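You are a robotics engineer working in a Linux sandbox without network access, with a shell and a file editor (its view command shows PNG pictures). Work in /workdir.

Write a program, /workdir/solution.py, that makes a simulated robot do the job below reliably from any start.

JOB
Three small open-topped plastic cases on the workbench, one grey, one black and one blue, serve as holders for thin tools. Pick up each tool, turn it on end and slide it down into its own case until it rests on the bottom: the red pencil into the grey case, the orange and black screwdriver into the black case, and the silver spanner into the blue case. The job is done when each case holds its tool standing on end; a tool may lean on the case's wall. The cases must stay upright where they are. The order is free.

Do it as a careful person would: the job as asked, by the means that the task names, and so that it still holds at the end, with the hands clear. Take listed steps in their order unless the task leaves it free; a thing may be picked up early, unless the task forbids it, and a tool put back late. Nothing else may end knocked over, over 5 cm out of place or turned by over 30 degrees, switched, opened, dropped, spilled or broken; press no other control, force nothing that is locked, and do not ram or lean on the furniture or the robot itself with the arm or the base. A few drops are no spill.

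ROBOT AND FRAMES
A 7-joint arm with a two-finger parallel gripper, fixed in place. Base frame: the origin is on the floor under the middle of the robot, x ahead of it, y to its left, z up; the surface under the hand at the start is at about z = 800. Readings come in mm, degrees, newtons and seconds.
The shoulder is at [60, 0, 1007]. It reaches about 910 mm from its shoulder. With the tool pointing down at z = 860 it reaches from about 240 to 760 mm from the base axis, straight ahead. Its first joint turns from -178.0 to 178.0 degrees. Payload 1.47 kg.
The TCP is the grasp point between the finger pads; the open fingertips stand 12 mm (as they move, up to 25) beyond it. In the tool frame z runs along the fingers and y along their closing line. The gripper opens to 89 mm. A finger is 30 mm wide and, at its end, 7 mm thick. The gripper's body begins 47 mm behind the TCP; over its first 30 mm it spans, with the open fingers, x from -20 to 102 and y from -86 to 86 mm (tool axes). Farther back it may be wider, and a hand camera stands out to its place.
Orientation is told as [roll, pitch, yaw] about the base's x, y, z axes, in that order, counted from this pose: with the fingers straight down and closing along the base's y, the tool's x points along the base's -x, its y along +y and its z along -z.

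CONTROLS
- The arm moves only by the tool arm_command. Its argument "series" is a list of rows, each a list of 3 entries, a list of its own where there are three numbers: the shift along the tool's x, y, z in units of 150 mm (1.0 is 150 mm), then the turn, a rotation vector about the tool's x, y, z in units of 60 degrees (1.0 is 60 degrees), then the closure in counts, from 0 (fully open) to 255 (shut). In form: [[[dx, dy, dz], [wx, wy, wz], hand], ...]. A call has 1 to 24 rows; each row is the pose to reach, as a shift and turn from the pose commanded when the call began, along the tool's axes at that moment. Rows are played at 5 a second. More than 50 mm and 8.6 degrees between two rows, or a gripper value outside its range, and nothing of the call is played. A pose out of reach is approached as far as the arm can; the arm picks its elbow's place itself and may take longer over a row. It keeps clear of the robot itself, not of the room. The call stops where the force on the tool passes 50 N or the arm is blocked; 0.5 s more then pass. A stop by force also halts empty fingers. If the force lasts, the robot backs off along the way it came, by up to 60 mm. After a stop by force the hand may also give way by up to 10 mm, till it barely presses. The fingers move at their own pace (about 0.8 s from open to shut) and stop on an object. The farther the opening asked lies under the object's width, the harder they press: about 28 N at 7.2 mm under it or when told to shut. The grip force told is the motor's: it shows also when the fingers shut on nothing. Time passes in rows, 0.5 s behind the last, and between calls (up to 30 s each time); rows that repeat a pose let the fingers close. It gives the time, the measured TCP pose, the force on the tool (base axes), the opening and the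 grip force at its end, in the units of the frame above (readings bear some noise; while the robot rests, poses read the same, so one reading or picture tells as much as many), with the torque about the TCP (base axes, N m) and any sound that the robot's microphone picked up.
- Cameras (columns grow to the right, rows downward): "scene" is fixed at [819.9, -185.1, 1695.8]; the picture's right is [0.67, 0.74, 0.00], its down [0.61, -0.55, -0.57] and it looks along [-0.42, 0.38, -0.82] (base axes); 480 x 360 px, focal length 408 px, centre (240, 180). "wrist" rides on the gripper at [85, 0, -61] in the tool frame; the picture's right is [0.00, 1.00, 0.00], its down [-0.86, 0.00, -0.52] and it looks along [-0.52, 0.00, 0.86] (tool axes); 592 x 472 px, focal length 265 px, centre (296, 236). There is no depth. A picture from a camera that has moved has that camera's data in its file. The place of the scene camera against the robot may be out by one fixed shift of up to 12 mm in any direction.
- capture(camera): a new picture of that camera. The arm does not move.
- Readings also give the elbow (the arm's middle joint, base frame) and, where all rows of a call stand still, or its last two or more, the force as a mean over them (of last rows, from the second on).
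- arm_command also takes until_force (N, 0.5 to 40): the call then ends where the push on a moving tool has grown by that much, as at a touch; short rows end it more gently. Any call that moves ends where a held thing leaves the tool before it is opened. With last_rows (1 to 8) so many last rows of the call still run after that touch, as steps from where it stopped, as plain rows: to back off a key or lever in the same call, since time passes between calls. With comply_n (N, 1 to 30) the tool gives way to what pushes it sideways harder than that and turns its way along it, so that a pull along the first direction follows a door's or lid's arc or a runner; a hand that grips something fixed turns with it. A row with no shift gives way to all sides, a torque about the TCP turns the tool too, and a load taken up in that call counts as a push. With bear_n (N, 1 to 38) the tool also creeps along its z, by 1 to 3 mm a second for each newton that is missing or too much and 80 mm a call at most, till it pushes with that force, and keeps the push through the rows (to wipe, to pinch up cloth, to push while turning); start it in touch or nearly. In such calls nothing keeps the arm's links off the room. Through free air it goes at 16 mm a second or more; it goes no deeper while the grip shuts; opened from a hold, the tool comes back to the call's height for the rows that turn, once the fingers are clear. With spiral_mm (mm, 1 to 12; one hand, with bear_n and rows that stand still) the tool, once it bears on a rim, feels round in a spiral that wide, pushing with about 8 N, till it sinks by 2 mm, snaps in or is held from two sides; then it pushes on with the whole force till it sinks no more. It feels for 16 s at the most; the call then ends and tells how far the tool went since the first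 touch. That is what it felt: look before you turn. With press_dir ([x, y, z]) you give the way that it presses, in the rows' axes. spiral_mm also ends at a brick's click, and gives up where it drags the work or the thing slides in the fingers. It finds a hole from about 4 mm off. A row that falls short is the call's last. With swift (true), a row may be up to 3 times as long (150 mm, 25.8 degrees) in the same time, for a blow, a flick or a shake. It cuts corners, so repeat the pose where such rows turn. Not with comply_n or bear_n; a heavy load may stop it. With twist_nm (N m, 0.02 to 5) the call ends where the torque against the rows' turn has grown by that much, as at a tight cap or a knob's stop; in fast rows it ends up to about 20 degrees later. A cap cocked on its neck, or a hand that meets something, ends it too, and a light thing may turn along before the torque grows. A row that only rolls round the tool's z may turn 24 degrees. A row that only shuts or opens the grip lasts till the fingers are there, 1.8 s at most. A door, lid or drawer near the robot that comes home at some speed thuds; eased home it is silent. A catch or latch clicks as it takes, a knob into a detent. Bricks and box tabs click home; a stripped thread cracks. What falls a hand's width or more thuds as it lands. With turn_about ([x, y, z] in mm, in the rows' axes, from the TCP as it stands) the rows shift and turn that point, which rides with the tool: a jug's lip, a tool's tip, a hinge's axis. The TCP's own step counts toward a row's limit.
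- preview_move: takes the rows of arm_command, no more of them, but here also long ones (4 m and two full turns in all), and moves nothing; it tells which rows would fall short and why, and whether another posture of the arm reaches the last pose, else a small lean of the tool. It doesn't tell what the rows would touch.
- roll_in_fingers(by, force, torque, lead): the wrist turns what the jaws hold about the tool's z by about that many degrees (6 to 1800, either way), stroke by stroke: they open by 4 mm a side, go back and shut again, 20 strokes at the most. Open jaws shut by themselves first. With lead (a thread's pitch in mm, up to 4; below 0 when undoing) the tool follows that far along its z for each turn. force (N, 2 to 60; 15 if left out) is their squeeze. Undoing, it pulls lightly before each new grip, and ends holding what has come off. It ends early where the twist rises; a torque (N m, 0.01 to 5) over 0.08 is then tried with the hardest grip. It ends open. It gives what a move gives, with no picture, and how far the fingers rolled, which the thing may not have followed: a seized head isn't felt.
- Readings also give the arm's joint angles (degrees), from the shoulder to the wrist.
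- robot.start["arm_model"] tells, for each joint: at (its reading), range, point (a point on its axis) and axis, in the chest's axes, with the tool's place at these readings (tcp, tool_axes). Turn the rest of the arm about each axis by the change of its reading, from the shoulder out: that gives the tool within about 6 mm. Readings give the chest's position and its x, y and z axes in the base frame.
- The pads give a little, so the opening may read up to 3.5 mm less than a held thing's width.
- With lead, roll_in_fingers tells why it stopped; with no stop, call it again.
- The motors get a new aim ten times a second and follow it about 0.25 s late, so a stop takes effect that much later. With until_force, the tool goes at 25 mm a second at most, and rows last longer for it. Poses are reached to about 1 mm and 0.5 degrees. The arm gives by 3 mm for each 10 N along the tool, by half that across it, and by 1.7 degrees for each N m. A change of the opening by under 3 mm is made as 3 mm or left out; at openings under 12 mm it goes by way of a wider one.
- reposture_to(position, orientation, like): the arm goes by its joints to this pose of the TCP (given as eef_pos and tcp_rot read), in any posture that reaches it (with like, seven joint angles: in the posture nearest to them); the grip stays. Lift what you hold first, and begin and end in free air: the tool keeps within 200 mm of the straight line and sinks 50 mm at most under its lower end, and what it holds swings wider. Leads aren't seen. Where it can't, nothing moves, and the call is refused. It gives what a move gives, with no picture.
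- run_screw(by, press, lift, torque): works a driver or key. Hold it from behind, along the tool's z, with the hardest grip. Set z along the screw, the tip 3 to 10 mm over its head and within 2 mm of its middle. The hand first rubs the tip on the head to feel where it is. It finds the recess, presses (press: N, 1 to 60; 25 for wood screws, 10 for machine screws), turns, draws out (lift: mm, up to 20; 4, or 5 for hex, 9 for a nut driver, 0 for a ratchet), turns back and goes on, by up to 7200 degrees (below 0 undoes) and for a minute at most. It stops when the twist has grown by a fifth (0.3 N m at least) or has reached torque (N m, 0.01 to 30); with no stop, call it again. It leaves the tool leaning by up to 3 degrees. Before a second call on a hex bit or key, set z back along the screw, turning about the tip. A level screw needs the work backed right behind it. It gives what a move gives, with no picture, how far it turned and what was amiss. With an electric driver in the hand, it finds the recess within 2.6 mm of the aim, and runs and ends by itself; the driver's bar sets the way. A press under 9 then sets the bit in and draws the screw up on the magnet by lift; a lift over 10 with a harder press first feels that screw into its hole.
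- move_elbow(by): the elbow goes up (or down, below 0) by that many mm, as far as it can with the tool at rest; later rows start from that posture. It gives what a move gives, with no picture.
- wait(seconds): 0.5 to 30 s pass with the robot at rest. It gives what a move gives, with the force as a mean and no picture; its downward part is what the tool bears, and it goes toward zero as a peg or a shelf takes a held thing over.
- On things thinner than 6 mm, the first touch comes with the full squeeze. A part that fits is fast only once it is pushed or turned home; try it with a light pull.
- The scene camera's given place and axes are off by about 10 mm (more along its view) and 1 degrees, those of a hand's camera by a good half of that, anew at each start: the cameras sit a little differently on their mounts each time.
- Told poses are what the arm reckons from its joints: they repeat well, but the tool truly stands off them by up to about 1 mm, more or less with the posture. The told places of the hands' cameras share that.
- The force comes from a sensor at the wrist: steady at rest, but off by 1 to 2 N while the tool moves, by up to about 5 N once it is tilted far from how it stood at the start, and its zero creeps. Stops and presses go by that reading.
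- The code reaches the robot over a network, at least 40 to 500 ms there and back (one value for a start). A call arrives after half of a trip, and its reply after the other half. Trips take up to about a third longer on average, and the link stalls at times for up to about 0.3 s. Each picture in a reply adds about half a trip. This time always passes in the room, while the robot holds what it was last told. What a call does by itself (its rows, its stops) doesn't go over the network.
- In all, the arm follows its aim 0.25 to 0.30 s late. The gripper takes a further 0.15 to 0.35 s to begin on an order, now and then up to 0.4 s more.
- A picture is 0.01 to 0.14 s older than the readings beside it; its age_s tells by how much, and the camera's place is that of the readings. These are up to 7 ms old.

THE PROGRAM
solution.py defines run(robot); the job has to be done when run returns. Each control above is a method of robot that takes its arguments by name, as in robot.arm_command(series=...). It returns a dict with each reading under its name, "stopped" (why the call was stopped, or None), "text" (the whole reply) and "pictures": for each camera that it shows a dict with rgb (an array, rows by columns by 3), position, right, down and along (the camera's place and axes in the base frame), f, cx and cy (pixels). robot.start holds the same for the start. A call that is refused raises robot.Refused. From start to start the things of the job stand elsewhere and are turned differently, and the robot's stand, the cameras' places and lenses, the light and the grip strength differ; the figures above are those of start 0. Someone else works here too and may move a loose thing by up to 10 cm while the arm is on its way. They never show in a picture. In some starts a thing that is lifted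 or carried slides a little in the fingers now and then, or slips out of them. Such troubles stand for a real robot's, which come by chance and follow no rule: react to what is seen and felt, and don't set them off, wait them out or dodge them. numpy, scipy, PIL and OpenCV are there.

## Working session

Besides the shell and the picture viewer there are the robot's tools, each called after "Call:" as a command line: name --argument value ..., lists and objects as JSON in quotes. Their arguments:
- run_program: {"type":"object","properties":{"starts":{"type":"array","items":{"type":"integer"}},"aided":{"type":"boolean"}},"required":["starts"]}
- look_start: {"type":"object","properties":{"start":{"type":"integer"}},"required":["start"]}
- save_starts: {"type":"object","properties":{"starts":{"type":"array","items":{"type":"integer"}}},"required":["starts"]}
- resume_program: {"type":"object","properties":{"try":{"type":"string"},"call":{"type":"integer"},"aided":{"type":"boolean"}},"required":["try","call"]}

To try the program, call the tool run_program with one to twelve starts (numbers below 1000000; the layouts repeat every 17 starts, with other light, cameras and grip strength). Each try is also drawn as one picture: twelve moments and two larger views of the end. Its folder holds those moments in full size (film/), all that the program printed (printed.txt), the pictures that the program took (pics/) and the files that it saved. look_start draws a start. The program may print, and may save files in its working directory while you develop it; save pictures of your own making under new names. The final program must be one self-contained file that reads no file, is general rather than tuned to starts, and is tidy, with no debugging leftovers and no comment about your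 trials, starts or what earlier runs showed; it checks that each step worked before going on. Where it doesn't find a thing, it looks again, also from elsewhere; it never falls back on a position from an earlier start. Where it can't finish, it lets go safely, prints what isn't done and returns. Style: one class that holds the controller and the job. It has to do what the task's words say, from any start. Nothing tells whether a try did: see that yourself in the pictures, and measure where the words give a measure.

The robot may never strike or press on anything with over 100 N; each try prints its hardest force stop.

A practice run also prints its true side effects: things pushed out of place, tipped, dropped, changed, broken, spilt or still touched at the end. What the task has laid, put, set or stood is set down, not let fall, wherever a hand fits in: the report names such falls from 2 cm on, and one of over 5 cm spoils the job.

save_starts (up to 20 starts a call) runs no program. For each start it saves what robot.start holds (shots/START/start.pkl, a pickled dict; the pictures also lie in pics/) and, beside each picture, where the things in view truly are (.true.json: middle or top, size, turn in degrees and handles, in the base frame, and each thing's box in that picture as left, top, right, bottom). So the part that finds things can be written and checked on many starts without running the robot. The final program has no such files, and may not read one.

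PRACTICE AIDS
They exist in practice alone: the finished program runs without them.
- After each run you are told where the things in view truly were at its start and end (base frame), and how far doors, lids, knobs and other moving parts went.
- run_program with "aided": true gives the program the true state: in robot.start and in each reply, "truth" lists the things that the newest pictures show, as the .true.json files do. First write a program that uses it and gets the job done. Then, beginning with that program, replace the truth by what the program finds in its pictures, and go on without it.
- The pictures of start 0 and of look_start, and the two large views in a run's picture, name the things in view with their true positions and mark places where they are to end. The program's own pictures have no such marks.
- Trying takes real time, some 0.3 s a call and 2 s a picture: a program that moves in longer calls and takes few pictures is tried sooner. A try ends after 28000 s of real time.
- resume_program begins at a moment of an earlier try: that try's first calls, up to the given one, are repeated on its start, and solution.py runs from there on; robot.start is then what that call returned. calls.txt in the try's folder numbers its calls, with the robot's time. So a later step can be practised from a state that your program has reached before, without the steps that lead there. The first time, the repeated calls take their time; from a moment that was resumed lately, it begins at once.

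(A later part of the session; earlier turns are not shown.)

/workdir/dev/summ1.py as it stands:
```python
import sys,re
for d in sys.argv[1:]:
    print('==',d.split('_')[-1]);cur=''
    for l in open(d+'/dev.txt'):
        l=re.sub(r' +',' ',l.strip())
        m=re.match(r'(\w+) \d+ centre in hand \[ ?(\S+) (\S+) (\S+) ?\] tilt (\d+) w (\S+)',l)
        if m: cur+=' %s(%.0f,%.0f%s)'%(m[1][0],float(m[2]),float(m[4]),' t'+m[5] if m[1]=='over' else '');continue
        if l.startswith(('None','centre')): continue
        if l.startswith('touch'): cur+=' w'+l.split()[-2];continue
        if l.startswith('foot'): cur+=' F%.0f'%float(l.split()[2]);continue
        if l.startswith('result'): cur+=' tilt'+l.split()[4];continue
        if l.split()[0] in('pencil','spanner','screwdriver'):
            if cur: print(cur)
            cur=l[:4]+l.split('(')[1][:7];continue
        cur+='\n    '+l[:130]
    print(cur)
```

```bash
cd /workdir; python3 dev/summ1.py runs/007_start* | sed "s/\['stopped.*left the tool.*measured one'\]/LEFT/"
```

```text
== start11
span39, -1, w18.0 g(-39,21) l(-39,22) v(-32,28) s(-30,31) o(-30,32 t88) i(-29,31) F803 d(-26,31)
    MOVED blue [670. 301. -71.] [666. 302. -78.] 66.2 [646.6 301.8 928.6] 45
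    MOVED blue [666. 302. -78.] [650. 289. -80.] 69.2 [581.1 305.7 974.9] 47 tilt90
penc62, -1, w7.6 g(-62,22) l(-62,22) v(-62,22) s(-63,21) o(-62,21 t90) i(-62,21) F804 d(-62,22) tilt90
scre38, -1, w6.0 g(-38,11) l(-38,11) v(-37,11) s(-37,10) o(-38,10 t91) i(-38,10) F803 d(-37,10) tilt93
== start12
scre-52, 1, w33.5 g(-52,10) l(-52,9) v(-52,10) s(-53,9) o(-52,10 t90) i(-53,9) F804 d(-52,10) tilt119
span39, -1, w18.0 g(-39,22) l(-38,22) v(-38,22) s(-38,23) o(-38,23 t90) i(-38,22) F803 d(-38,22) tilt91
penc-62, 1, w7.6 g(-62,22) l(-62,22) v(-62,22) s(-62,23) o(-62,22 t90) i(-62,22) F804 d(-62,22) tilt81
== start15
span39, -1, w18.1 g(-39,21) l(-30,51) v(-30,52) s(-30,50) o(-30,51 t86) i(-31,51) F804 d(-31,50) tilt75
scre-52, 1, w33.2 g(-53,10) l(-53,10) v(-53,10) s(-53,10) o(-52,9 t90) i(-53,10) F805 d(-53,10) tilt120
penc-62, 1, w7.6 g(-62,22) l(-62,22) v(-62,22) s(-62,22) o(-62,22 t90) i(-62,22) F804 d(-62,22) tilt75
== start16
span-44, 1, w13.7 g(-44,22) l(-45,22) v(-45,23) s(-44,21) o(-44,21 t91) i(-43,21) F804 d(-44,21) tilt84
scre38, -1, w5.9 g(-38,11) l(-37,11) v(-38,10) s(-36,10) o(-36,10 t90) i(-37,10) F802 d(-36,10) tilt93
penc62, -1, w7.3 g(-62,22) l(-62,22) v(-63,21) s(-63,23) o(-63,22 t89) i(-62,23) F805 d(-63,22) tilt91
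== start19
scre38, -1, w6.0 g(-38,11) l(-38,11) v(-39,9) s(-38,10) o(-38,11 t90) i(-38,11) F804 d(-38,10) tilt93
penc-62, 1, w7.5 g(-62,22) l(-61,22) v(-61,23) s(-62,23) o(-61,23 t90) i(-61,23) F803 d(-61,23) tilt97
span39, -1, w17.9 g(-39,21) l(-40,22) v(-40,22) s(-39,22) o(-39,22 t90) i(-39,22) F804 d(-39,22) tilt90
== start24
span39, -1, w17.9 g(-39,22) l(-39,22) v(-39,22) s(-39,22) o(-39,22 t90) i(-39,22) F804 d(-39,22) tilt94
penc62, -1, w7.7 g(-62,22) l(-62,22) v(-63,22) s(-62,23) o(-62,22 t90) i(-62,22) F805 d(-63,23) tilt90
scre38, -1, w6.1 g(-38,11) l(-38,11) v(-39,10) s(-38,10) o(-38,10 t90) i(-39,10) F805 d(-39,10) tilt93
== start34

    ! refused reposture_to it found no way there; nothing moved
    no view [ 585.1 -194.5 800. ] [ -0.3 -64.7 -6.6 135.2 -17.7 66.6 15.5]
    no view [659.3 28.1 800. ] [ 67. -51.7 -25.5 111.3 -34.9 98.8 -146. ]
    no view [546.5 277.3 800. ] [ 54.8 -65.9 -12.2 146. -26.1 57.5 21.4]
scre38, -1,
    MOVED screwdriver [332. 336. -38.] [314. 269. -45.] 35.6 [362. 312.6 834.2] 20 w0.0 g(-11,10) l(-10,170)
    LOST 43.1 [361.8 312. 985.7]
scre-52, 1, w34.0 g(-51,9) l(-50,9) v(-52,9) s(-51,10) o(-51,8 t91) i(-52,9) F803 d(-51,8) tilt104
span-44, 1, w13.1 g(-43,22) l(-43,23) v(-43,22) s(-43,22) o(-43,22 t91) i(-43,22) F803 d(-43,22) tilt90
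penc62, -1, w7.6 g(-62,22) l(-62,22) v(-63,23) s(-63,22) o(-63,22 t90) i(-62,22) F805 d(-63,21) tilt90
== start41

    no view [ 551.2 -344.6 800. ] [ 9.3 -70.5 -29.1 155.9 -48.4 62.2 -142.1]
    no view [614.5 -78.4 800. ] [ 31.5 -69.2 -17.7 144.6 -39. 64.5 31.7]
    no view [ 595.5 -419.1 800. ] [-14.7 -82.9 -14.5 163.1 -38.3 44.1 27.7]
span39, -1, w17.9 g(-39,21) l(-40,22) v(-39,21) s(-39,22) o(-39,22 t90) i(-39,22) F803 d(-38,21) tilt94
scre38, -1, w6.1 g(-38,11) l(-38,10) v(-37,10) s(-38,11) o(-38,10 t90) i(-38,11) F803 d(-37,11) tilt93
penc62, -1, w7.2 g(-62,22) l(-62,22) v(-60,23) s(-61,22) o(-61,23 t91) i(-61,23) F803 d(-61,23) tilt75
== start58
penc62, -1, w7.2 g(-62,22) l(-62,22) v(-62,21) s(-62,22) o(-62,22 t90) i(-62,23) F804 d(-62,22) tilt90
span39, -1, w17.9 g(-40,22) l(-39,22) v(-41,22) s(-39,22) o(-39,22 t90) i(-39,22) F804 d(-39,21) tilt91
scre38, -1, w6.1 g(-38,11) l(-38,11) v(-38,11) s(-38,11) o(-38,10 t90) i(-38,11) F804 d(-38,11) tilt93
== start6

    ! refused reposture_to it found no way there; nothing moved
    ! refused reposture_to it found no way there; nothing moved
    ! refused reposture_to it found no way there; nothing moved
    no view [635.4 362.3 800. ] [ 51.9 -82.1 -12.6 163.7 -33.5 41.8 24.3]
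span39, -1, w17.9 g(-39,22) l(-39,22)
    no view [398. 504. 890.] [ 72.6 -0.6 -2.4 104.6 -18.9 64.3 60.5] v(-39,23) s(-39,23) o(-39,22 t90) i(-39,23) F804 d(-39,22) tilt90
scre38, -1, w6.1 g(-38,11) l(-37,12) v(-38,11) s(-38,11) o(-38,11 t90) i(-38,11) F804 d(-38,10) tilt93
penc-62, 1, w7.6 g(-62,22) l(-62,22) v(-63,22) s(-62,22) o(-62,23 t90) i(-62,23) F805 d(-63,22) tilt87
== start8
penc62, -1, w7.0 g(-62,22) l(-61,21) v(-60,22) s(-60,23) o(-61,23 t91) i(-61,23) F803 d(-61,23) tilt90
scre38, -1, w5.9 g(-38,11) l(-38,11) v(-38,12) s(-38,15) o(-39,14 t94) i(-40,15) F805 d(-40,15) tilt93
span-44, 1, w13.3 g(-44,22)
    ! 105 arm_command 180.5 LEFT l(-43,81)
    LOST 180.5 [516.8 23.9 885. ]
span-44, 1, w13.3 g(-44,22) l(-44,21) v(-44,21) s(-44,22) o(-43,21 t91) i(-43,21) F803 d(-43,22) tilt86
== start9

    no view [ 590.2 -180.4 800. ] [ 1. -65. -6.6 135.4 -17.6 66.5 15.4]
scre-52, 1, w33.3 g(-52,10) l(-52,9) v(-52,9) s(-53,8) o(-53,9 t89) i(-53,10) F805 d(-53,9) tilt114
penc-62, 1, w7.5 g(-62,22) l(-62,22) v(-62,24) s(-63,22) o(-62,23 t90) i(-62,22) F804 d(-62,23) tilt105
span39, -1, w18.0 g(-39,22) l(-36,27) v(-36,27) s(-37,27) o(-37,26 t95) i(-33,27) F801 d(-33,27) tilt121
```

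```bash
cd /workdir; ls; ls dev runs | head -80; wc -l dev/*.py; cat dev/p0_head.py dev/p1a_cam.py
```

```text
dev
pics
runs
shots
solution.py
start0
view
dev:
__pycache__
a1.py
a2.py
a3.py
a4.py
a5.py
bench_T.pkl
c1.py
c2.py
cal.pkl
common.py
explib.py
p0_head.py
p1a_cam.py
p2_arm.py
p3_stub.py
p4_aided.py
plan_test.py
summ1.py
tile.py
vis.py
wrap.py

runs:
002_start0
003_start0
004_start3
005_start0
005_start2
006_start1
006_start10
006_start13
006_start14
006_start3
006_start4
006_start5
006_start7
007_start11
007_start12
007_start15
007_start16
007_start19
007_start24
007_start34
007_start41
007_start58
007_start6
007_start8
007_start9
   16 dev/a1.py
   48 dev/a2.py
   11 dev/a3.py
   32 dev/a4.py
   18 dev/a5.py
    9 dev/c1.py
   24 dev/c2.py
   19 dev/common.py
   66 dev/explib.py
  114 dev/p0_head.py
  105 dev/p1a_cam.py
  369 dev/p2_arm.py
    6 dev/p3_stub.py
   86 dev/p4_aided.py
   15 dev/plan_test.py
   16 dev/summ1.py
    8 dev/tile.py
   17 dev/vis.py
   41 dev/wrap.py
 1020 total
"""Stand the pencil, the screwdriver and the spanner on end in their cases.

Each tool is taken from above near one end, the hand is turned level so that the tool hangs
upright, and the tool is lowered into its case until it touches the bottom. Things are found
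with the wrist camera, which is first calibrated on the grain of the bench.
Units are mm, degrees and newtons; places are in the robot's base frame.
"""
import itertools
import warnings

import cv2
import numpy as np
from scipy import ndimage, optimize, spatial
from scipy.spatial.transform import Rotation

UP = np.array([0.0, 0.0, 1.0])
HAND_DOWN = np.diag([-1.0, 1.0, -1.0])
BENCH = 800.0
FULL_OPENING = 88.8
FINGER_REACH = 25.0

# Outer size of each case: across, along, height.
CASES = {"grey": (44, 75, 131), "black": (71, 75, 106), "blue": (47, 75, 111)}
CASE_WALL = 3.0
CASE_FLOOR = 4.0

# Places along a tool are counted from its middle towards its head (point or open jaw).
# A grip is: place, end that goes down (+1 is the head), width there, width of the end that
# goes down, and a cost for choosing it.
TOOLS = {
    "pencil": dict(case="grey", length=172, width=8, height=8, axis_z=4,
                   grips=[(62, -1, 7.5, 8, 0), (-62, 1, 7.5, 8, 0)]),
    "screwdriver": dict(case="black", length=204, width=34, height=31, axis_z=15,
                        grips=[(-52, 1, 33, 8, 0), (38, -1, 6, 32, 0)]),
    "spanner": dict(case="blue", length=174, width=30, height=9, axis_z=4,
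                    grips=[(39, -1, 15, 22, 0), (-44, 1, 13, 30, 0)]),
}

# Spheres (x, y, z, radius) in the tool frame that cover the gripper, its camera and the wrist.
HAND_SPHERES = np.array(
    [(0, y, -55, 23) for y in (-30, 0, 30)] + [(0, y, -92, 32) for y in (-25, 25)]
    + [(0, 0, -128, 44), (0, 0, -170, 47), (0, 0, -215, 49), (0, 0, -260, 51)]
    + [(-38, 0, -100, 30), (86, 0, -66, 24), (55, 0, -100, 15)], float)
MAST = np.array([-90.0, 170.0])

HOVER = 70.0
ABOVE_RIM = 35.0
RETREAT = np.array([30.0, 0.0, -75.0])

MAP_ORIGIN = np.array([-500.0, -1100.0])
MAP_CELL = 5.0
MAP_SHAPE = (440, 340)


# ---------------------------------------------------------------- geometry

def heading(angle):
    """Level unit vector(s) at this angle from the x axis."""
    a = np.radians(angle)
    return np.stack([np.cos(a), np.sin(a), np.zeros_like(a)], -1)


def bearing(vector):
    return np.degrees(np.arctan2(vector[1], vector[0]))


def wrap(angle, period=360.0):
    return (angle + period / 2) % period - period / 2


def turn(vector):
    """Rotation matrix of a rotation vector in degrees."""
    return Rotation.from_rotvec(vector, degrees=True).as_matrix()


def hand_frame(azimuth, tilt):
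    """Tool axes with the camera's side towards azimuth and the fingers raised that way by tilt."""
    c, s = np.cos(np.radians(tilt)), np.sin(np.radians(tilt))
    x, z = heading(azimuth) * c + UP * s, heading(azimuth) * s - UP * c
    return np.column_stack([x, np.cross(z, x), z])


def footprint(place, size):
    """Corners of a rectangle of this size at place = (x, y, yaw)."""
    u, v = heading(place[2])[:2] * size[0] / 2, heading(place[2] + 90)[:2] * size[1] / 2
    return np.asarray(place[:2]) + np.array([u + v, v - u, -u - v, u - v])


def box_distance(points, place, size, top):
    """Distance of points from an upright box whose top is at this height."""
    offset = points[..., :2] - np.asarray(place[:2])
    gaps = np.stack([np.abs(offset @ heading(place[2])[:2]) - size[0] / 2,
                     np.abs(offset @ heading(place[2] + 90)[:2]) - size[1] / 2,
                     points[..., 2] - top], -1)
    return np.linalg.norm(np.maximum(gaps, 0), axis=-1) + np.minimum(gaps.max(-1), 0)


def finger_tip(opening):
    """How far the fingertips stand beyond the TCP at this opening."""
    return FINGER_REACH - 55 + np.sqrt(55 ** 2 - (opening / 2 - 9) ** 2)


def finger_spheres(opening):
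    """Spheres in the tool frame that cover the fingers and their links at this opening."""
    half, tip = opening / 2, finger_tip(opening)
    one_side = [(x, half + y, tip - back, r) for x in (-9, 9)
                for y, back, r in ((4, 7, 7), (6, 22, 9), (12, 40, 12))]
    one_side += [(0, half + 22, tip - 56, 17), (0, 42 + 0.6 * half, -45, 18)]
    return np.array([(x, side * y, z, r) for x, y, z, r in one_side for side in (-1, 1)])


def shortfall(value, wanted):
    """Cost of a value that lies under the wanted one: 0 at or above it, 1 at zero."""
    return (np.maximum(wanted - value, 0) / wanted) ** 2


# ---------------------------------------------------------------- pictures
# A view is a dict with rgb, the camera's place and axes (columns: right, down, along), its
# focal length and centre, and a mask of the pixels that the hand does not cover.

def make_view(picture):
    return dict(rgb=np.asarray(picture["rgb"]), place=np.array(picture["position"], float),
                axes=np.column_stack([picture["right"], picture["down"], picture["along"]]),
                focal=picture["f"], centre=np.array([picture["cx"], picture["cy"]]) - 0.5,
                open=np.ones(np.shape(picture["rgb"])[:2], np.uint8))


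def remounted(view, error):
    """The view with its camera shifted and turned on its mount by error (own axes)."""
    return dict(view, place=view["place"] + view["axes"] @ error[:3], axes=view["axes"] @ turn(error[3:]))


def project(view, points):
    """Pixels and depths of points; what lies behind the camera lands far outside the picture."""
    local = (points - view["place"]) @ view["axes"]
    depth = np.maximum(local[..., 2], 1e-3)
    return np.clip(view["centre"] + view["focal"] * local[..., :2] / depth[..., None], -9000, 9000), depth


def back_project(view, pixels, height):
    """Points at this height that show at the pixels."""
    rays = (np.asarray(pixels) - view["centre"]) / view["focal"]
    rays = np.concatenate([rays, np.ones_like(rays[..., :1])], -1) @ view["axes"].T
    return view["place"] + rays * (height - view["place"][2]) / np.minimum(rays[..., 2:], -1e-3)


def sample(image, pixels):
    """Values of an image at a two-dimensional array of pixels; zero outside of it."""
    return cv2.remap(image, np.float32(pixels), None, cv2.INTER_LINEAR)


def grid(origin, cell, shape, height):
    x, y = np.meshgrid(origin[0] + cell * np.arange(shape[1]), origin[1] + cell * np.arange(shape[0]))
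    return np.stack([x, y, np.full(x.shape, height)], -1)


def top_view(view, points, reach=950):
    """The picture laid out on a level grid of points, and where that shows something."""
    pixels, _ = project(view, points)
    seen = sample(view["open"] * 255, pixels) == 255
    return sample(view["rgb"], pixels), seen & (np.linalg.norm(points - view["place"], axis=-1) < reach)


def grain_features(view):
    """Distinct spots of the bench: their pixels, their places and their descriptors."""
    cell = max(view["place"][2] - BENCH, 250) / view["focal"]
    origin = back_project(view, view["centre"], BENCH)[:2] - 320 * cell
    image, seen = top_view(view, grid(origin, cell, (640, 640), BENCH), reach=2.2 * cell * view["focal"])
    grey = np.log(cv2.cvtColor(image, cv2.COLOR_RGB2GRAY) + np.float32(10))
    grey = np.uint8(np.clip(128 + 500 * (grey - cv2.GaussianBlur(grey, (0, 0), 10)), 0, 255))
    keys, descriptors = cv2.SIFT_create(2500, contrastThreshold=0.01).detectAndCompute(
        grey, cv2.erode(np.uint8(seen), np.ones((13, 13), np.uint8)))
    places = np.array([[*(origin + cell * (np.array(k.pt) - 0.25)), BENCH] for k in keys]).reshape(-1, 3)
    return project(view, places)[0], places, descriptors


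def match_features(first, second, gate):
    """Pixels of the spots that two views share, among those that lie within gate of each other."""
    if min(len(first[1]), len(second[1])) < 2:
        return np.zeros((0, 2)), np.zeros((0, 2))
    near = np.uint8(spatial.distance.cdist(first[1], second[1]) < gate)
    pairs = [(m[0].queryIdx, m[0].trainIdx) for m in cv2.BFMatcher().knnMatch(first[2], second[2], 2, mask=near)
             if len(m) == 2 and m[0].distance < 0.75 * m[1].distance]
    pairs = np.array(pairs, int).reshape(-1, 2)
    return first[0][pairs[:, 0]], second[0][pairs[:, 1]]


def calibrate(views):
    """Mounting error of the camera that makes the views agree, and how many spots then do."""
    features = [grain_features(view) for view in views]
    matches = [(i, j, *match_features(features[i], features[j], 70))
               for i, j in itertools.combinations(range(len(views)), 2)]

    def mismatch(guess):
        moved = [remounted(view, guess) for view in views]
        return np.vstack([project(moved[j], back_project(moved[i], a, BENCH))[0] - b
                          for i, j, a, b in matches])

    def residuals(guess):
        return np.concatenate([mismatch(guess).ravel(), guess / [8, 8, 8, 1, 1, 1]])

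    guess = np.zeros(6)
    for scale in (8, 2, 0.6):
        guess = optimize.least_squares(residuals, guess, loss="cauchy", f_scale=scale).x
    return guess, int((np.linalg.norm(mismatch(guess), axis=1) < 1.5).sum())


def hide_hand(view, position, frame, opening):
    """Mark the pixels that the gripper covers in a view of the wrist camera."""
    half = opening / 2
    tip = finger_tip(opening) + 1
    blocks = [((-17, 17), (side * (half - 1), side * (half + 9)), (tip - 45, tip)) for side in (-1, 1)]
    blocks += [((-17, 17), (side * (half + 3), side * (half + 16)), (tip - 50, tip - 12)) for side in (-1, 1)]
    blocks += [((-17, 17), (side * (half + 3), side * (half + 32)), (-55, tip - 38)) for side in (-1, 1)]
    blocks += [((-17, 17), (side * (half + 10), side * (half + 52)), (-55, -36)) for side in (-1, 1)]
    blocks.append(((-20, 20), (-56, 56), (-55, -45)))
    for block in blocks:
        pixels, _ = project(view, position + np.array(list(itertools.product(*block))) @ frame.T)
        cv2.fillConvexPoly(view["open"], cv2.convexHull(np.int32(np.round(pixels))), 0)
```

```bash
cd /workdir; cat dev/p2_arm.py
```

```text
# ---------------------------------------------------------------- the robot and its job

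class ToolSorter:
    """Controller of the arm and the job that it does."""

    def __init__(self, robot):
        self.robot = robot
        self.state = robot.start
        self.random = np.random.default_rng(0)
        model, chest = robot.start["arm_model"], np.array(robot.start["chest position"])
        self.home = np.array(model["at"])
        self.limits = np.array(model["range"])
        self.pivots = np.array(model["point"]) + chest
        self.axes = np.array(model["axis"])
        self.axes /= np.linalg.norm(self.axes, axis=1, keepdims=True)
        self.home_tcp = np.array(model["tcp"]) + chest
        self.home_frame = np.array(model["tool_axes"]).T
        self.shoulder = self.pivots[1]
        self.opening = FULL_OPENING
        self.cases = {}
        self.tools = {}
        self.filled = set()
        self.held = None
        self.room = None
        self.setup_vision()

    # ------------------------------------------------------------ readings and plain moves

    @property
    def position(self):
        return np.array(self.state["eef_pos"])

    @property
    def frame(self):
        return Rotation.from_euler("xyz", self.state["tcp_rot"], degrees=True).as_matrix() @ HAND_DOWN

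    @property
    def joints(self):
        return np.array(self.state["joint angles"])

    def move(self, position, frame=None, step=30.0, **options):
        """Move the TCP on a straight line; False if the move was stopped or fell short."""
        frame = self.frame if frame is None else frame
        closure = int(round(255 * (1 - self.opening / FULL_OPENING)))
        while True:
            shift = self.frame.T @ (position - self.position)
            spin = Rotation.from_matrix(self.frame.T @ frame).as_rotvec(degrees=True)
            count = int(max(np.linalg.norm(shift) / step, np.linalg.norm(spin) / 7)) + 1
            shares = np.minimum(np.arange(1, min(count + 1, 24) + 1) / count, 1)
            rows = [[(shift * k / 150).tolist(), (spin * k / 60).tolist(), closure] for k in shares]
            self.state = self.robot.arm_command(series=rows, **options)
            if self.state["stopped"] or "out of reach" in self.state["text"]:
                return False
            if shares[-1] == 1:
                return True

    def set_fingers(self, opening):
        self.opening = opening
        row = [[0, 0, 0], [0, 0, 0], int(round(255 * (1 - opening / FULL_OPENING)))]
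        self.state = self.robot.arm_command(series=[row] * 3)

    def hop(self, posture):
        """Go by the joints to a nearby posture; False if the robot refuses or is stopped."""
        tcp, frame = (a[0] for a in self.forward(posture)[:2])
        with warnings.catch_warnings():
            warnings.simplefilter("ignore")
            angles = Rotation.from_matrix(frame @ HAND_DOWN).as_euler("xyz", degrees=True)
        try:
            self.state = self.robot.reposture_to(position=tcp.tolist(), orientation=angles.tolist(),
                                                 like=posture.tolist())
        except self.robot.Refused:
            return False
        return not self.state["stopped"]

    # ------------------------------------------------------------ kinematics

    def forward(self, postures):
        """TCP, tool axes, joint pivots and joint axes for each posture."""
        angles = np.radians(np.atleast_2d(postures) - self.home)
        rotation, shift = np.tile(np.eye(3), (len(angles), 1, 1)), np.zeros((len(angles), 3))
        pivots, axes = [], []
        for angle, pivot, axis in zip(angles.T, self.pivots, self.axes):
            pivots.append(rotation @ pivot + shift)
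            axes.append(rotation @ axis)
            cross, angle = np.cross(np.eye(3), axis), angle[:, None, None]
            rotation = rotation @ (np.eye(3) + np.sin(angle) * cross + (1 - np.cos(angle)) * (cross @ cross))
            shift = pivots[-1] - rotation @ pivot
        return (rotation @ self.home_tcp + shift, rotation @ self.home_frame,
                np.stack(pivots, 1), np.stack(axes, 1))

    def inverse(self, positions, frames, seeds, rounds=25):
        """Postures near the seeds that reach the poses, and which of them do."""
        postures = np.array(np.atleast_2d(seeds), float)
        for _ in range(rounds):
            tcp, frame, pivots, axes = self.forward(postures)
            twist = Rotation.from_matrix(frames @ frame.transpose(0, 2, 1)).as_rotvec()
            error = np.hstack([(positions - tcp) / 300, twist])
            jacobian = np.concatenate([np.cross(axes, tcp[:, None] - pivots) / 300, axes], 2)
            normal = jacobian.transpose(0, 2, 1) @ jacobian + 1e-3 * np.eye(6)
            change = np.degrees(jacobian @ np.linalg.solve(normal, error[..., None]))[..., 0]
            change /= np.maximum(1, np.abs(change).max(1, keepdims=True) / 30)
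            postures = np.clip(postures + change, self.limits[:, 0] + 3, self.limits[:, 1] - 3)
        return postures, np.linalg.norm(error, axis=1) < 3e-3

    def postures_for(self, positions, frames, tries):
        """Elbow-up postures for a list of poses, with the index of the pose that each reaches."""
        index = np.repeat(np.arange(len(positions)), tries)
        positions, frames = np.array(positions)[index], np.array(frames)[index]
        wrists = positions - frames[:, :, 2] * 247 - self.shoulder
        seeds = self.random.uniform([-25, -10, -35, 60, -140, 40, -160], [25, 45, 35, 130, 140, 100, 160],
                                    (len(index), 7))
        seeds[:, 0] += bearing(wrists.T) - 0.7 * seeds[:, 2]
        seeds[:, 4] *= np.clip(1.2 + frames[:, 2, 2], 0, 1)
        postures, reached = self.inverse(positions, frames, seeds)
        reached &= (postures[:, 5] > 10) & (np.abs(postures[:, 2]) < 95) & (np.abs(postures[:, 0]) < 150)
        return postures[reached], index[reached]

    def awkwardness(self, postures):
        """Cost of postures near a joint's end, a straight elbow or wrist, or with a low elbow."""
        margin = np.minimum(postures - self.limits[:, 0], self.limits[:, 1] - postures)
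        margin[:, 3] = np.minimum(margin[:, 3] + 12, postures[:, 3] - 22)
        margin[:, 5] = np.minimum(margin[:, 5], postures[:, 5])
        elbow = self.forward(postures)[2][:, 3]
        return (4 * shortfall(margin, 28).sum(1) + (postures[:, 2] / 110) ** 2
                + shortfall(elbow[:, 2] - self.shoulder[2], 120))

    # ------------------------------------------------------------ keeping clear

    def obstacles(self, without=(), filled=None):
        """Known things as boxes (place, size, top); a filled case counts with its tool."""
        filled = self.filled if filled is None else filled
        boxes = []
        for name, tool in TOOLS.items():
            case = tool["case"]
            if case in self.cases and case not in without:
                size = np.array(CASES[case])
                boxes.append((self.cases[case], size, BENCH + size[2]))
                if name in filled:
                    boxes.append((self.cases[case], size + 0.3 * tool["length"],
                                  BENCH + CASE_FLOOR + tool["length"]))
            if name in self.tools and name not in filled and name not in without:
                boxes.append((self.tools[name], (tool["length"], tool["width"]), BENCH + tool["height"]))
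        return boxes

    def held_spheres(self):
        if self.held is None:
            return np.zeros((0, 4))
        tool = TOOLS[self.held["name"]]
        centres = self.held["foot"] + np.linspace(0, tool["length"], 8)[:, None] * self.held["axis"]
        return np.column_stack([centres, np.full(8, tool["width"] / 2 + 5)])

    def clearances(self, postures, boxes, opening, carrying=True):
        """Least gap of each posture to the boxes, the bench and the robot, and to unknown ground."""
        tcp, frame, pivots, axes = self.forward(postures)
        fingers = finger_spheres(opening)
        local = np.vstack([fingers, HAND_SPHERES] + [self.held_spheres()] * carrying)
        forearm = pivots[:, 4, None] - axes[:, 4, None] * np.arange(0, 343, 85)[:, None]
        centres = np.concatenate([tcp[:, None] + local[:, :3] @ frame.transpose(0, 2, 1),
                                  forearm, pivots[:, 3, None]], 1)
        radii = np.concatenate([local[:, 3], [62] * 5, [85]])
        gaps = np.linalg.norm(centres[..., :2] - MAST, axis=-1) - 35
        for box in boxes:
            gaps = np.minimum(gaps, box_distance(centres, *box))
        beyond_fingers, hand = slice(len(fingers), None), slice(0, len(local) + 1)
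        gaps[:, beyond_fingers] = np.minimum(gaps[:, beyond_fingers], centres[:, beyond_fingers, 2] - BENCH)
        trunk = box_distance(centres[:, hand], (*self.shoulder[:2], 0), (0, 0), self.shoulder[2]) - 85
        gaps[:, hand] = np.minimum(gaps[:, hand], trunk)
        return (gaps - radii).min(1), (self.free_ground(centres) - radii).min(1)

    def free_ground(self, points):
        """Level distance of points from ground that is not known to be free of tall things."""
        cells = (points[..., :2] - MAP_ORIGIN) / MAP_CELL
        return ndimage.map_coordinates(self.room, [cells[..., 1], cells[..., 0]], order=1, mode="nearest")

    def survey_room(self):
        """Free ground is the space between the robot and the job's things, and bare bench."""
        corners = [self.shoulder[:2] + 390 * heading(np.arange(0.0, 360, 20))[:, :2]]
        corners += [footprint(place, np.add(size[:2], 60)) for place, size, _ in self.obstacles(filled=())]
        corners.append(self.home_tcp[:2] + 130 * heading(np.arange(0.0, 360, 45))[:, :2])
        outline = cv2.convexHull(np.int32((np.vstack(corners) - MAP_ORIGIN) / MAP_CELL))
        free = cv2.fillConvexPoly(np.uint8(self.bare), outline, 1) > 0
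        self.room = MAP_CELL * (ndimage.distance_transform_edt(free) - ndimage.distance_transform_edt(~free))

    def risk(self, postures, boxes, opening, wanted, carrying=True, least=2):
        """Cost of postures that come nearer than wanted to anything."""
        gap, ground = self.clearances(postures, boxes, opening, carrying)
        return 8 * shortfall(gap, wanted) + 100 * (gap < least) + 3 * shortfall(ground + 10, 40)

    def route(self, goal):
        """Cheapest way by the joints to the goal, straight or over one stop; with its cost."""
        start, boxes = self.joints, self.obstacles()
        stops = (start + goal) / 2 + self.random.normal(size=(150, 7)) * [15, 15, 10, 15, 25, 20, 45]
        stops[:75] += (goal - start) * self.random.uniform(-0.5, 0.5, (75, 7))
        stops[::2, 1] -= 15
        stops[0] = (start + goal) / 2
        stops = np.clip(stops, self.limits[:, 0] + 8, self.limits[:, 1] - 8)
        stops[1:, 5] = np.maximum(stops[1:, 5], 20)
        share = np.linspace(0, 1, 14)[:, None, None]
        paths = np.concatenate([start + (stops - start) * share, stops + (goal - stops) * share[1:]])
        least = min(2, self.clearances(start, boxes, self.spread())[0][0] - 2)
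        risks = self.risk(paths.reshape(-1, 7), boxes, self.spread(), 60, least=least).reshape(len(paths), -1)

        costs = risks.mean(0) * 3 + risks.max(0) + np.abs(np.diff(paths, axis=0)).max(2).sum(0) / 200
        if self.held:
            tcp = self.forward(paths.reshape(-1, 7))[0].reshape(len(paths), -1, 3)
            costs += self.drop_cost(tcp).mean(0)
        costs[0] -= 0.3
        best = np.argmin(costs)
        return ([goal] if best == 0 else [stops[best], goal]), costs[best]

    def drop_cost(self, points):
        """Cost of carrying a tool high, or away from the part of the bench where the things stand."""
        outline = cv2.convexHull(np.float32([box[0][:2] for box in self.obstacles()] + [self.held["from"]]))[:, 0]
        starts, sides = outline, np.roll(outline, -1, 0) - outline
        offsets = points[..., None, :2] - starts
        along = np.clip((offsets * sides).sum(-1) / np.maximum((sides ** 2).sum(-1), 1), 0, 1)
        distance = np.linalg.norm(offsets - along[..., None] * sides, axis=-1).min(-1)
        inside = (sides[:, 0] * offsets[..., 1] - sides[:, 1] * offsets[..., 0] > 0).all(-1)
        return (distance * ~inside / 70) ** 2 + (np.maximum(points[..., 2] - BENCH - 250, 0) / 120) ** 2

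    def spread(self):
        return self.state["gripper_width"]

    def travel(self, goal):
        """Take the arm to a posture through free air; False if it did not get there."""
        for _ in range(3):
            stops, cost = self.route(goal)
            if cost < 100 and all(self.follow(stop) for stop in stops):
                return True
            if self.held and not self.gripping():
                break
        return False

    def follow(self, goal):
        """Go straight by the joints, in hops short enough for the robot to take as they are."""
        start = self.joints
        count = int((np.abs(goal - start) / [50, 40, 50, 40, 50, 40, 100]).max()) + 1
        for posture in np.linspace(start, goal, count + 1)[1:]:
            if not self.hop(posture) or np.abs(self.joints - posture).max() > 25:
                return False
            if self.held and not self.gripping():
                return False
        return True

    def rise(self, height):
        """Lift the hand straight up by this much, or by as much of it as the arm does easily."""
        heights = np.linspace(height, 0, 9)
        postures, reached = self.inverse(self.position + heights[:, None] * UP, self.frame, [self.joints] * 9, 10)
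        easy = self.awkwardness(postures) < self.awkwardness(self.joints[None])[0] + 2
        return self.move(self.position + UP * heights[np.argmax(reached & easy)], step=20)

    def gripping(self):
        return self.state["gripper_width"] > 2.5

    # ------------------------------------------------------------ planning

    def plan_pick(self, name, filled=None):
        """Best way to take a tool from the bench for each of its grips, cheapest first."""
        tool, place = TOOLS[name], self.tools[name]
        boxes = self.obstacles([name], filled)
        plans = []
        for grip in tool["grips"]:
            position, frame = self.grip_pose(name, grip)
            opening = grip[2] + 22
            low, _ = self.postures_for([position], [frame], 40)
            if not len(low):
                continue
            high, reached = self.inverse(position + UP * HOVER, frame, low, 8)
            costs = (self.awkwardness(low) + self.awkwardness(high) + 100 * ~reached + grip[4]
                     + np.maximum(self.risk(low, boxes, opening, 25, False),
                                  self.risk(high, boxes, opening, 25, False)))
            costs += np.abs(high - self.joints).max(1) / 1000
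            best = np.argmin(costs)
            plans.append(dict(grip=grip, opening=opening, posture=high[best], cost=costs[best]))
        return sorted(plans, key=lambda plan: plan["cost"])

    def grip_pose(self, name, grip):
        """Pose of the hand on the bench round the tool, its camera towards the end that stays up."""
        x, y, yaw = self.tools[name]
        position = np.array([x, y, BENCH + FINGER_REACH]) + heading(yaw) * grip[0]
        return position, hand_frame(yaw + (180 if grip[1] > 0 else 0), 0)

    def upright_pose(self, case, azimuth, foot, axis, height):
        """Pose of the hand that holds a tool upright over a case with its foot at this height."""
        frame = hand_frame(azimuth, 90 - np.degrees(np.arctan2(-axis[2], axis[0])))
        return np.array([*self.cases[case][:2], height]) - frame @ foot, frame

    def plan_insertion(self, name, grip, foot, axis, filled=None):
        """Best side from which to lower a held tool into its case."""
        case = TOOLS[name]["case"]
        place, size = self.cases[case], CASES[case]
        boxes = self.obstacles([name, case], filled)
        azimuths = bearing(np.subtract(place[:2], self.shoulder[:2])) + np.arange(-75, 76, 7.5)
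        poses = [self.upright_pose(case, a, foot, axis, BENCH + CASE_FLOOR) for a in azimuths]
        low, index = self.postures_for(*zip(*poses), 16)
        if not len(low):
            return None
        positions, frames = (np.array(part)[index] for part in zip(*poses))
        high, rises = self.inverse(positions + UP * (size[2] + ABOVE_RIM), frames, low, 8)
        back, leaves = self.inverse(positions + RETREAT @ frames.transpose(0, 2, 1), frames, low, 8)
        skew = np.radians(azimuths[index] + 90 - place[2])
        half = grip[3] / 2 * np.abs([np.cos(skew), np.sin(skew)]) + 4 * np.abs([np.sin(skew), np.cos(skew)])
        play = (np.array(size[:2])[:, None] / 2 - CASE_WALL - half).min(0)
        costs = (self.awkwardness(low) + self.awkwardness(high) + 100 * ~(rises & leaves)
                 + 6 * shortfall(play, 14) + ((azimuths[index] - azimuths.mean()) / 90) ** 2
                 + np.max([self.risk(q, boxes, grip[2] + 30, 35, False) for q in (low, high, back)], 0))
        costs += np.abs(high - self.joints).max(1) / 1000
        best = np.argmin(costs)
        return dict(azimuth=azimuths[index[best]], posture=high[best], cost=costs[best])

    def as_gripped(self, name, grip):
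        """Foot and upward axis, in the tool frame, of a tool just taken from the bench."""
        tool = TOOLS[name]
        foot = np.array([grip[0] * grip[1] - tool["length"] / 2, 0, FINGER_REACH + 1 - tool["axis_z"]])
        return foot, np.array([1.0, 0, 0])

    def plan_tool(self, name, filled=None):
        """The pick that is cheapest together with the insertion that follows it."""
        plans = self.plan_pick(name, filled)
        for plan in plans:
            insertion = self.plan_insertion(name, plan["grip"], *self.as_gripped(name, plan["grip"]), filled)
            plan["cost"] += insertion["cost"] if insertion else 1000
            plan["then"] = insertion
        return min(plans, key=lambda plan: plan["cost"], default=None)

    def next_tool(self, names):
        """The tool to begin with so that filled cases are least in the way of the others."""
        costs = {}

        def cost(name, before):
            key = (name, frozenset(before))
            if key not in costs:
                plan = self.plan_tool(name, self.filled | set(before))
                costs[key] = plan["cost"] if plan else 1000
            return costs[key]

        if len(names) == 1:
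            return names[0]
        return min(itertools.permutations(names),
                   key=lambda order: sum(cost(n, order[:i]) * 0.95 ** i for i, n in enumerate(order)))[0]

    def plan_view(self, target, distances, onward=None, unlike=(), rolls=(0, 180, 90, -90)):
        """Posture from which the wrist camera has the target in the open part of its picture."""
        outward = bearing(target - self.shoulder)
        poses, costs = [], []
        for side, slant, distance, roll in itertools.product(
                (-40, -20, 0, 20, 40), (10, 25, 40, 55), distances, rolls):
            sight = heading(outward + side) * np.sin(np.radians(slant)) - UP * np.cos(np.radians(slant))
            right = heading(outward + side - 90)
            camera = np.column_stack([right, np.cross(sight, right), sight]) @ turn([0, 0, roll]) @ turn([-20 if self.held else -12, 0, 0])
            frame = camera @ self.mount_frame.T
            poses.append((target - sight * distance - frame @ self.mount_place, frame))
            costs.append((slant / 45) ** 2 + distance / 250 + sum(3 * shortfall(np.linalg.norm(sight - s), 0.5) for s in unlike))
        postures, index = self.postures_for(*zip(*poses), 4)
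        if not len(postures):
            return None
        costs = (np.array(costs)[index] + self.awkwardness(postures)
                 + self.risk(postures, self.obstacles(), self.spread(), 70)
                 + np.abs(postures - self.joints).max(1) / 150)
        tcp = self.forward(postures)[0]
        costs += 5 * shortfall(tcp[:, 2] - BENCH, 200)
        if onward is not None:
            costs += np.abs(postures - onward).max(1) / 60
        if self.held:
            costs += self.drop_cost(tcp)
        best = np.argmin(costs)
        return postures[best] if costs[best] < 100 else None
```

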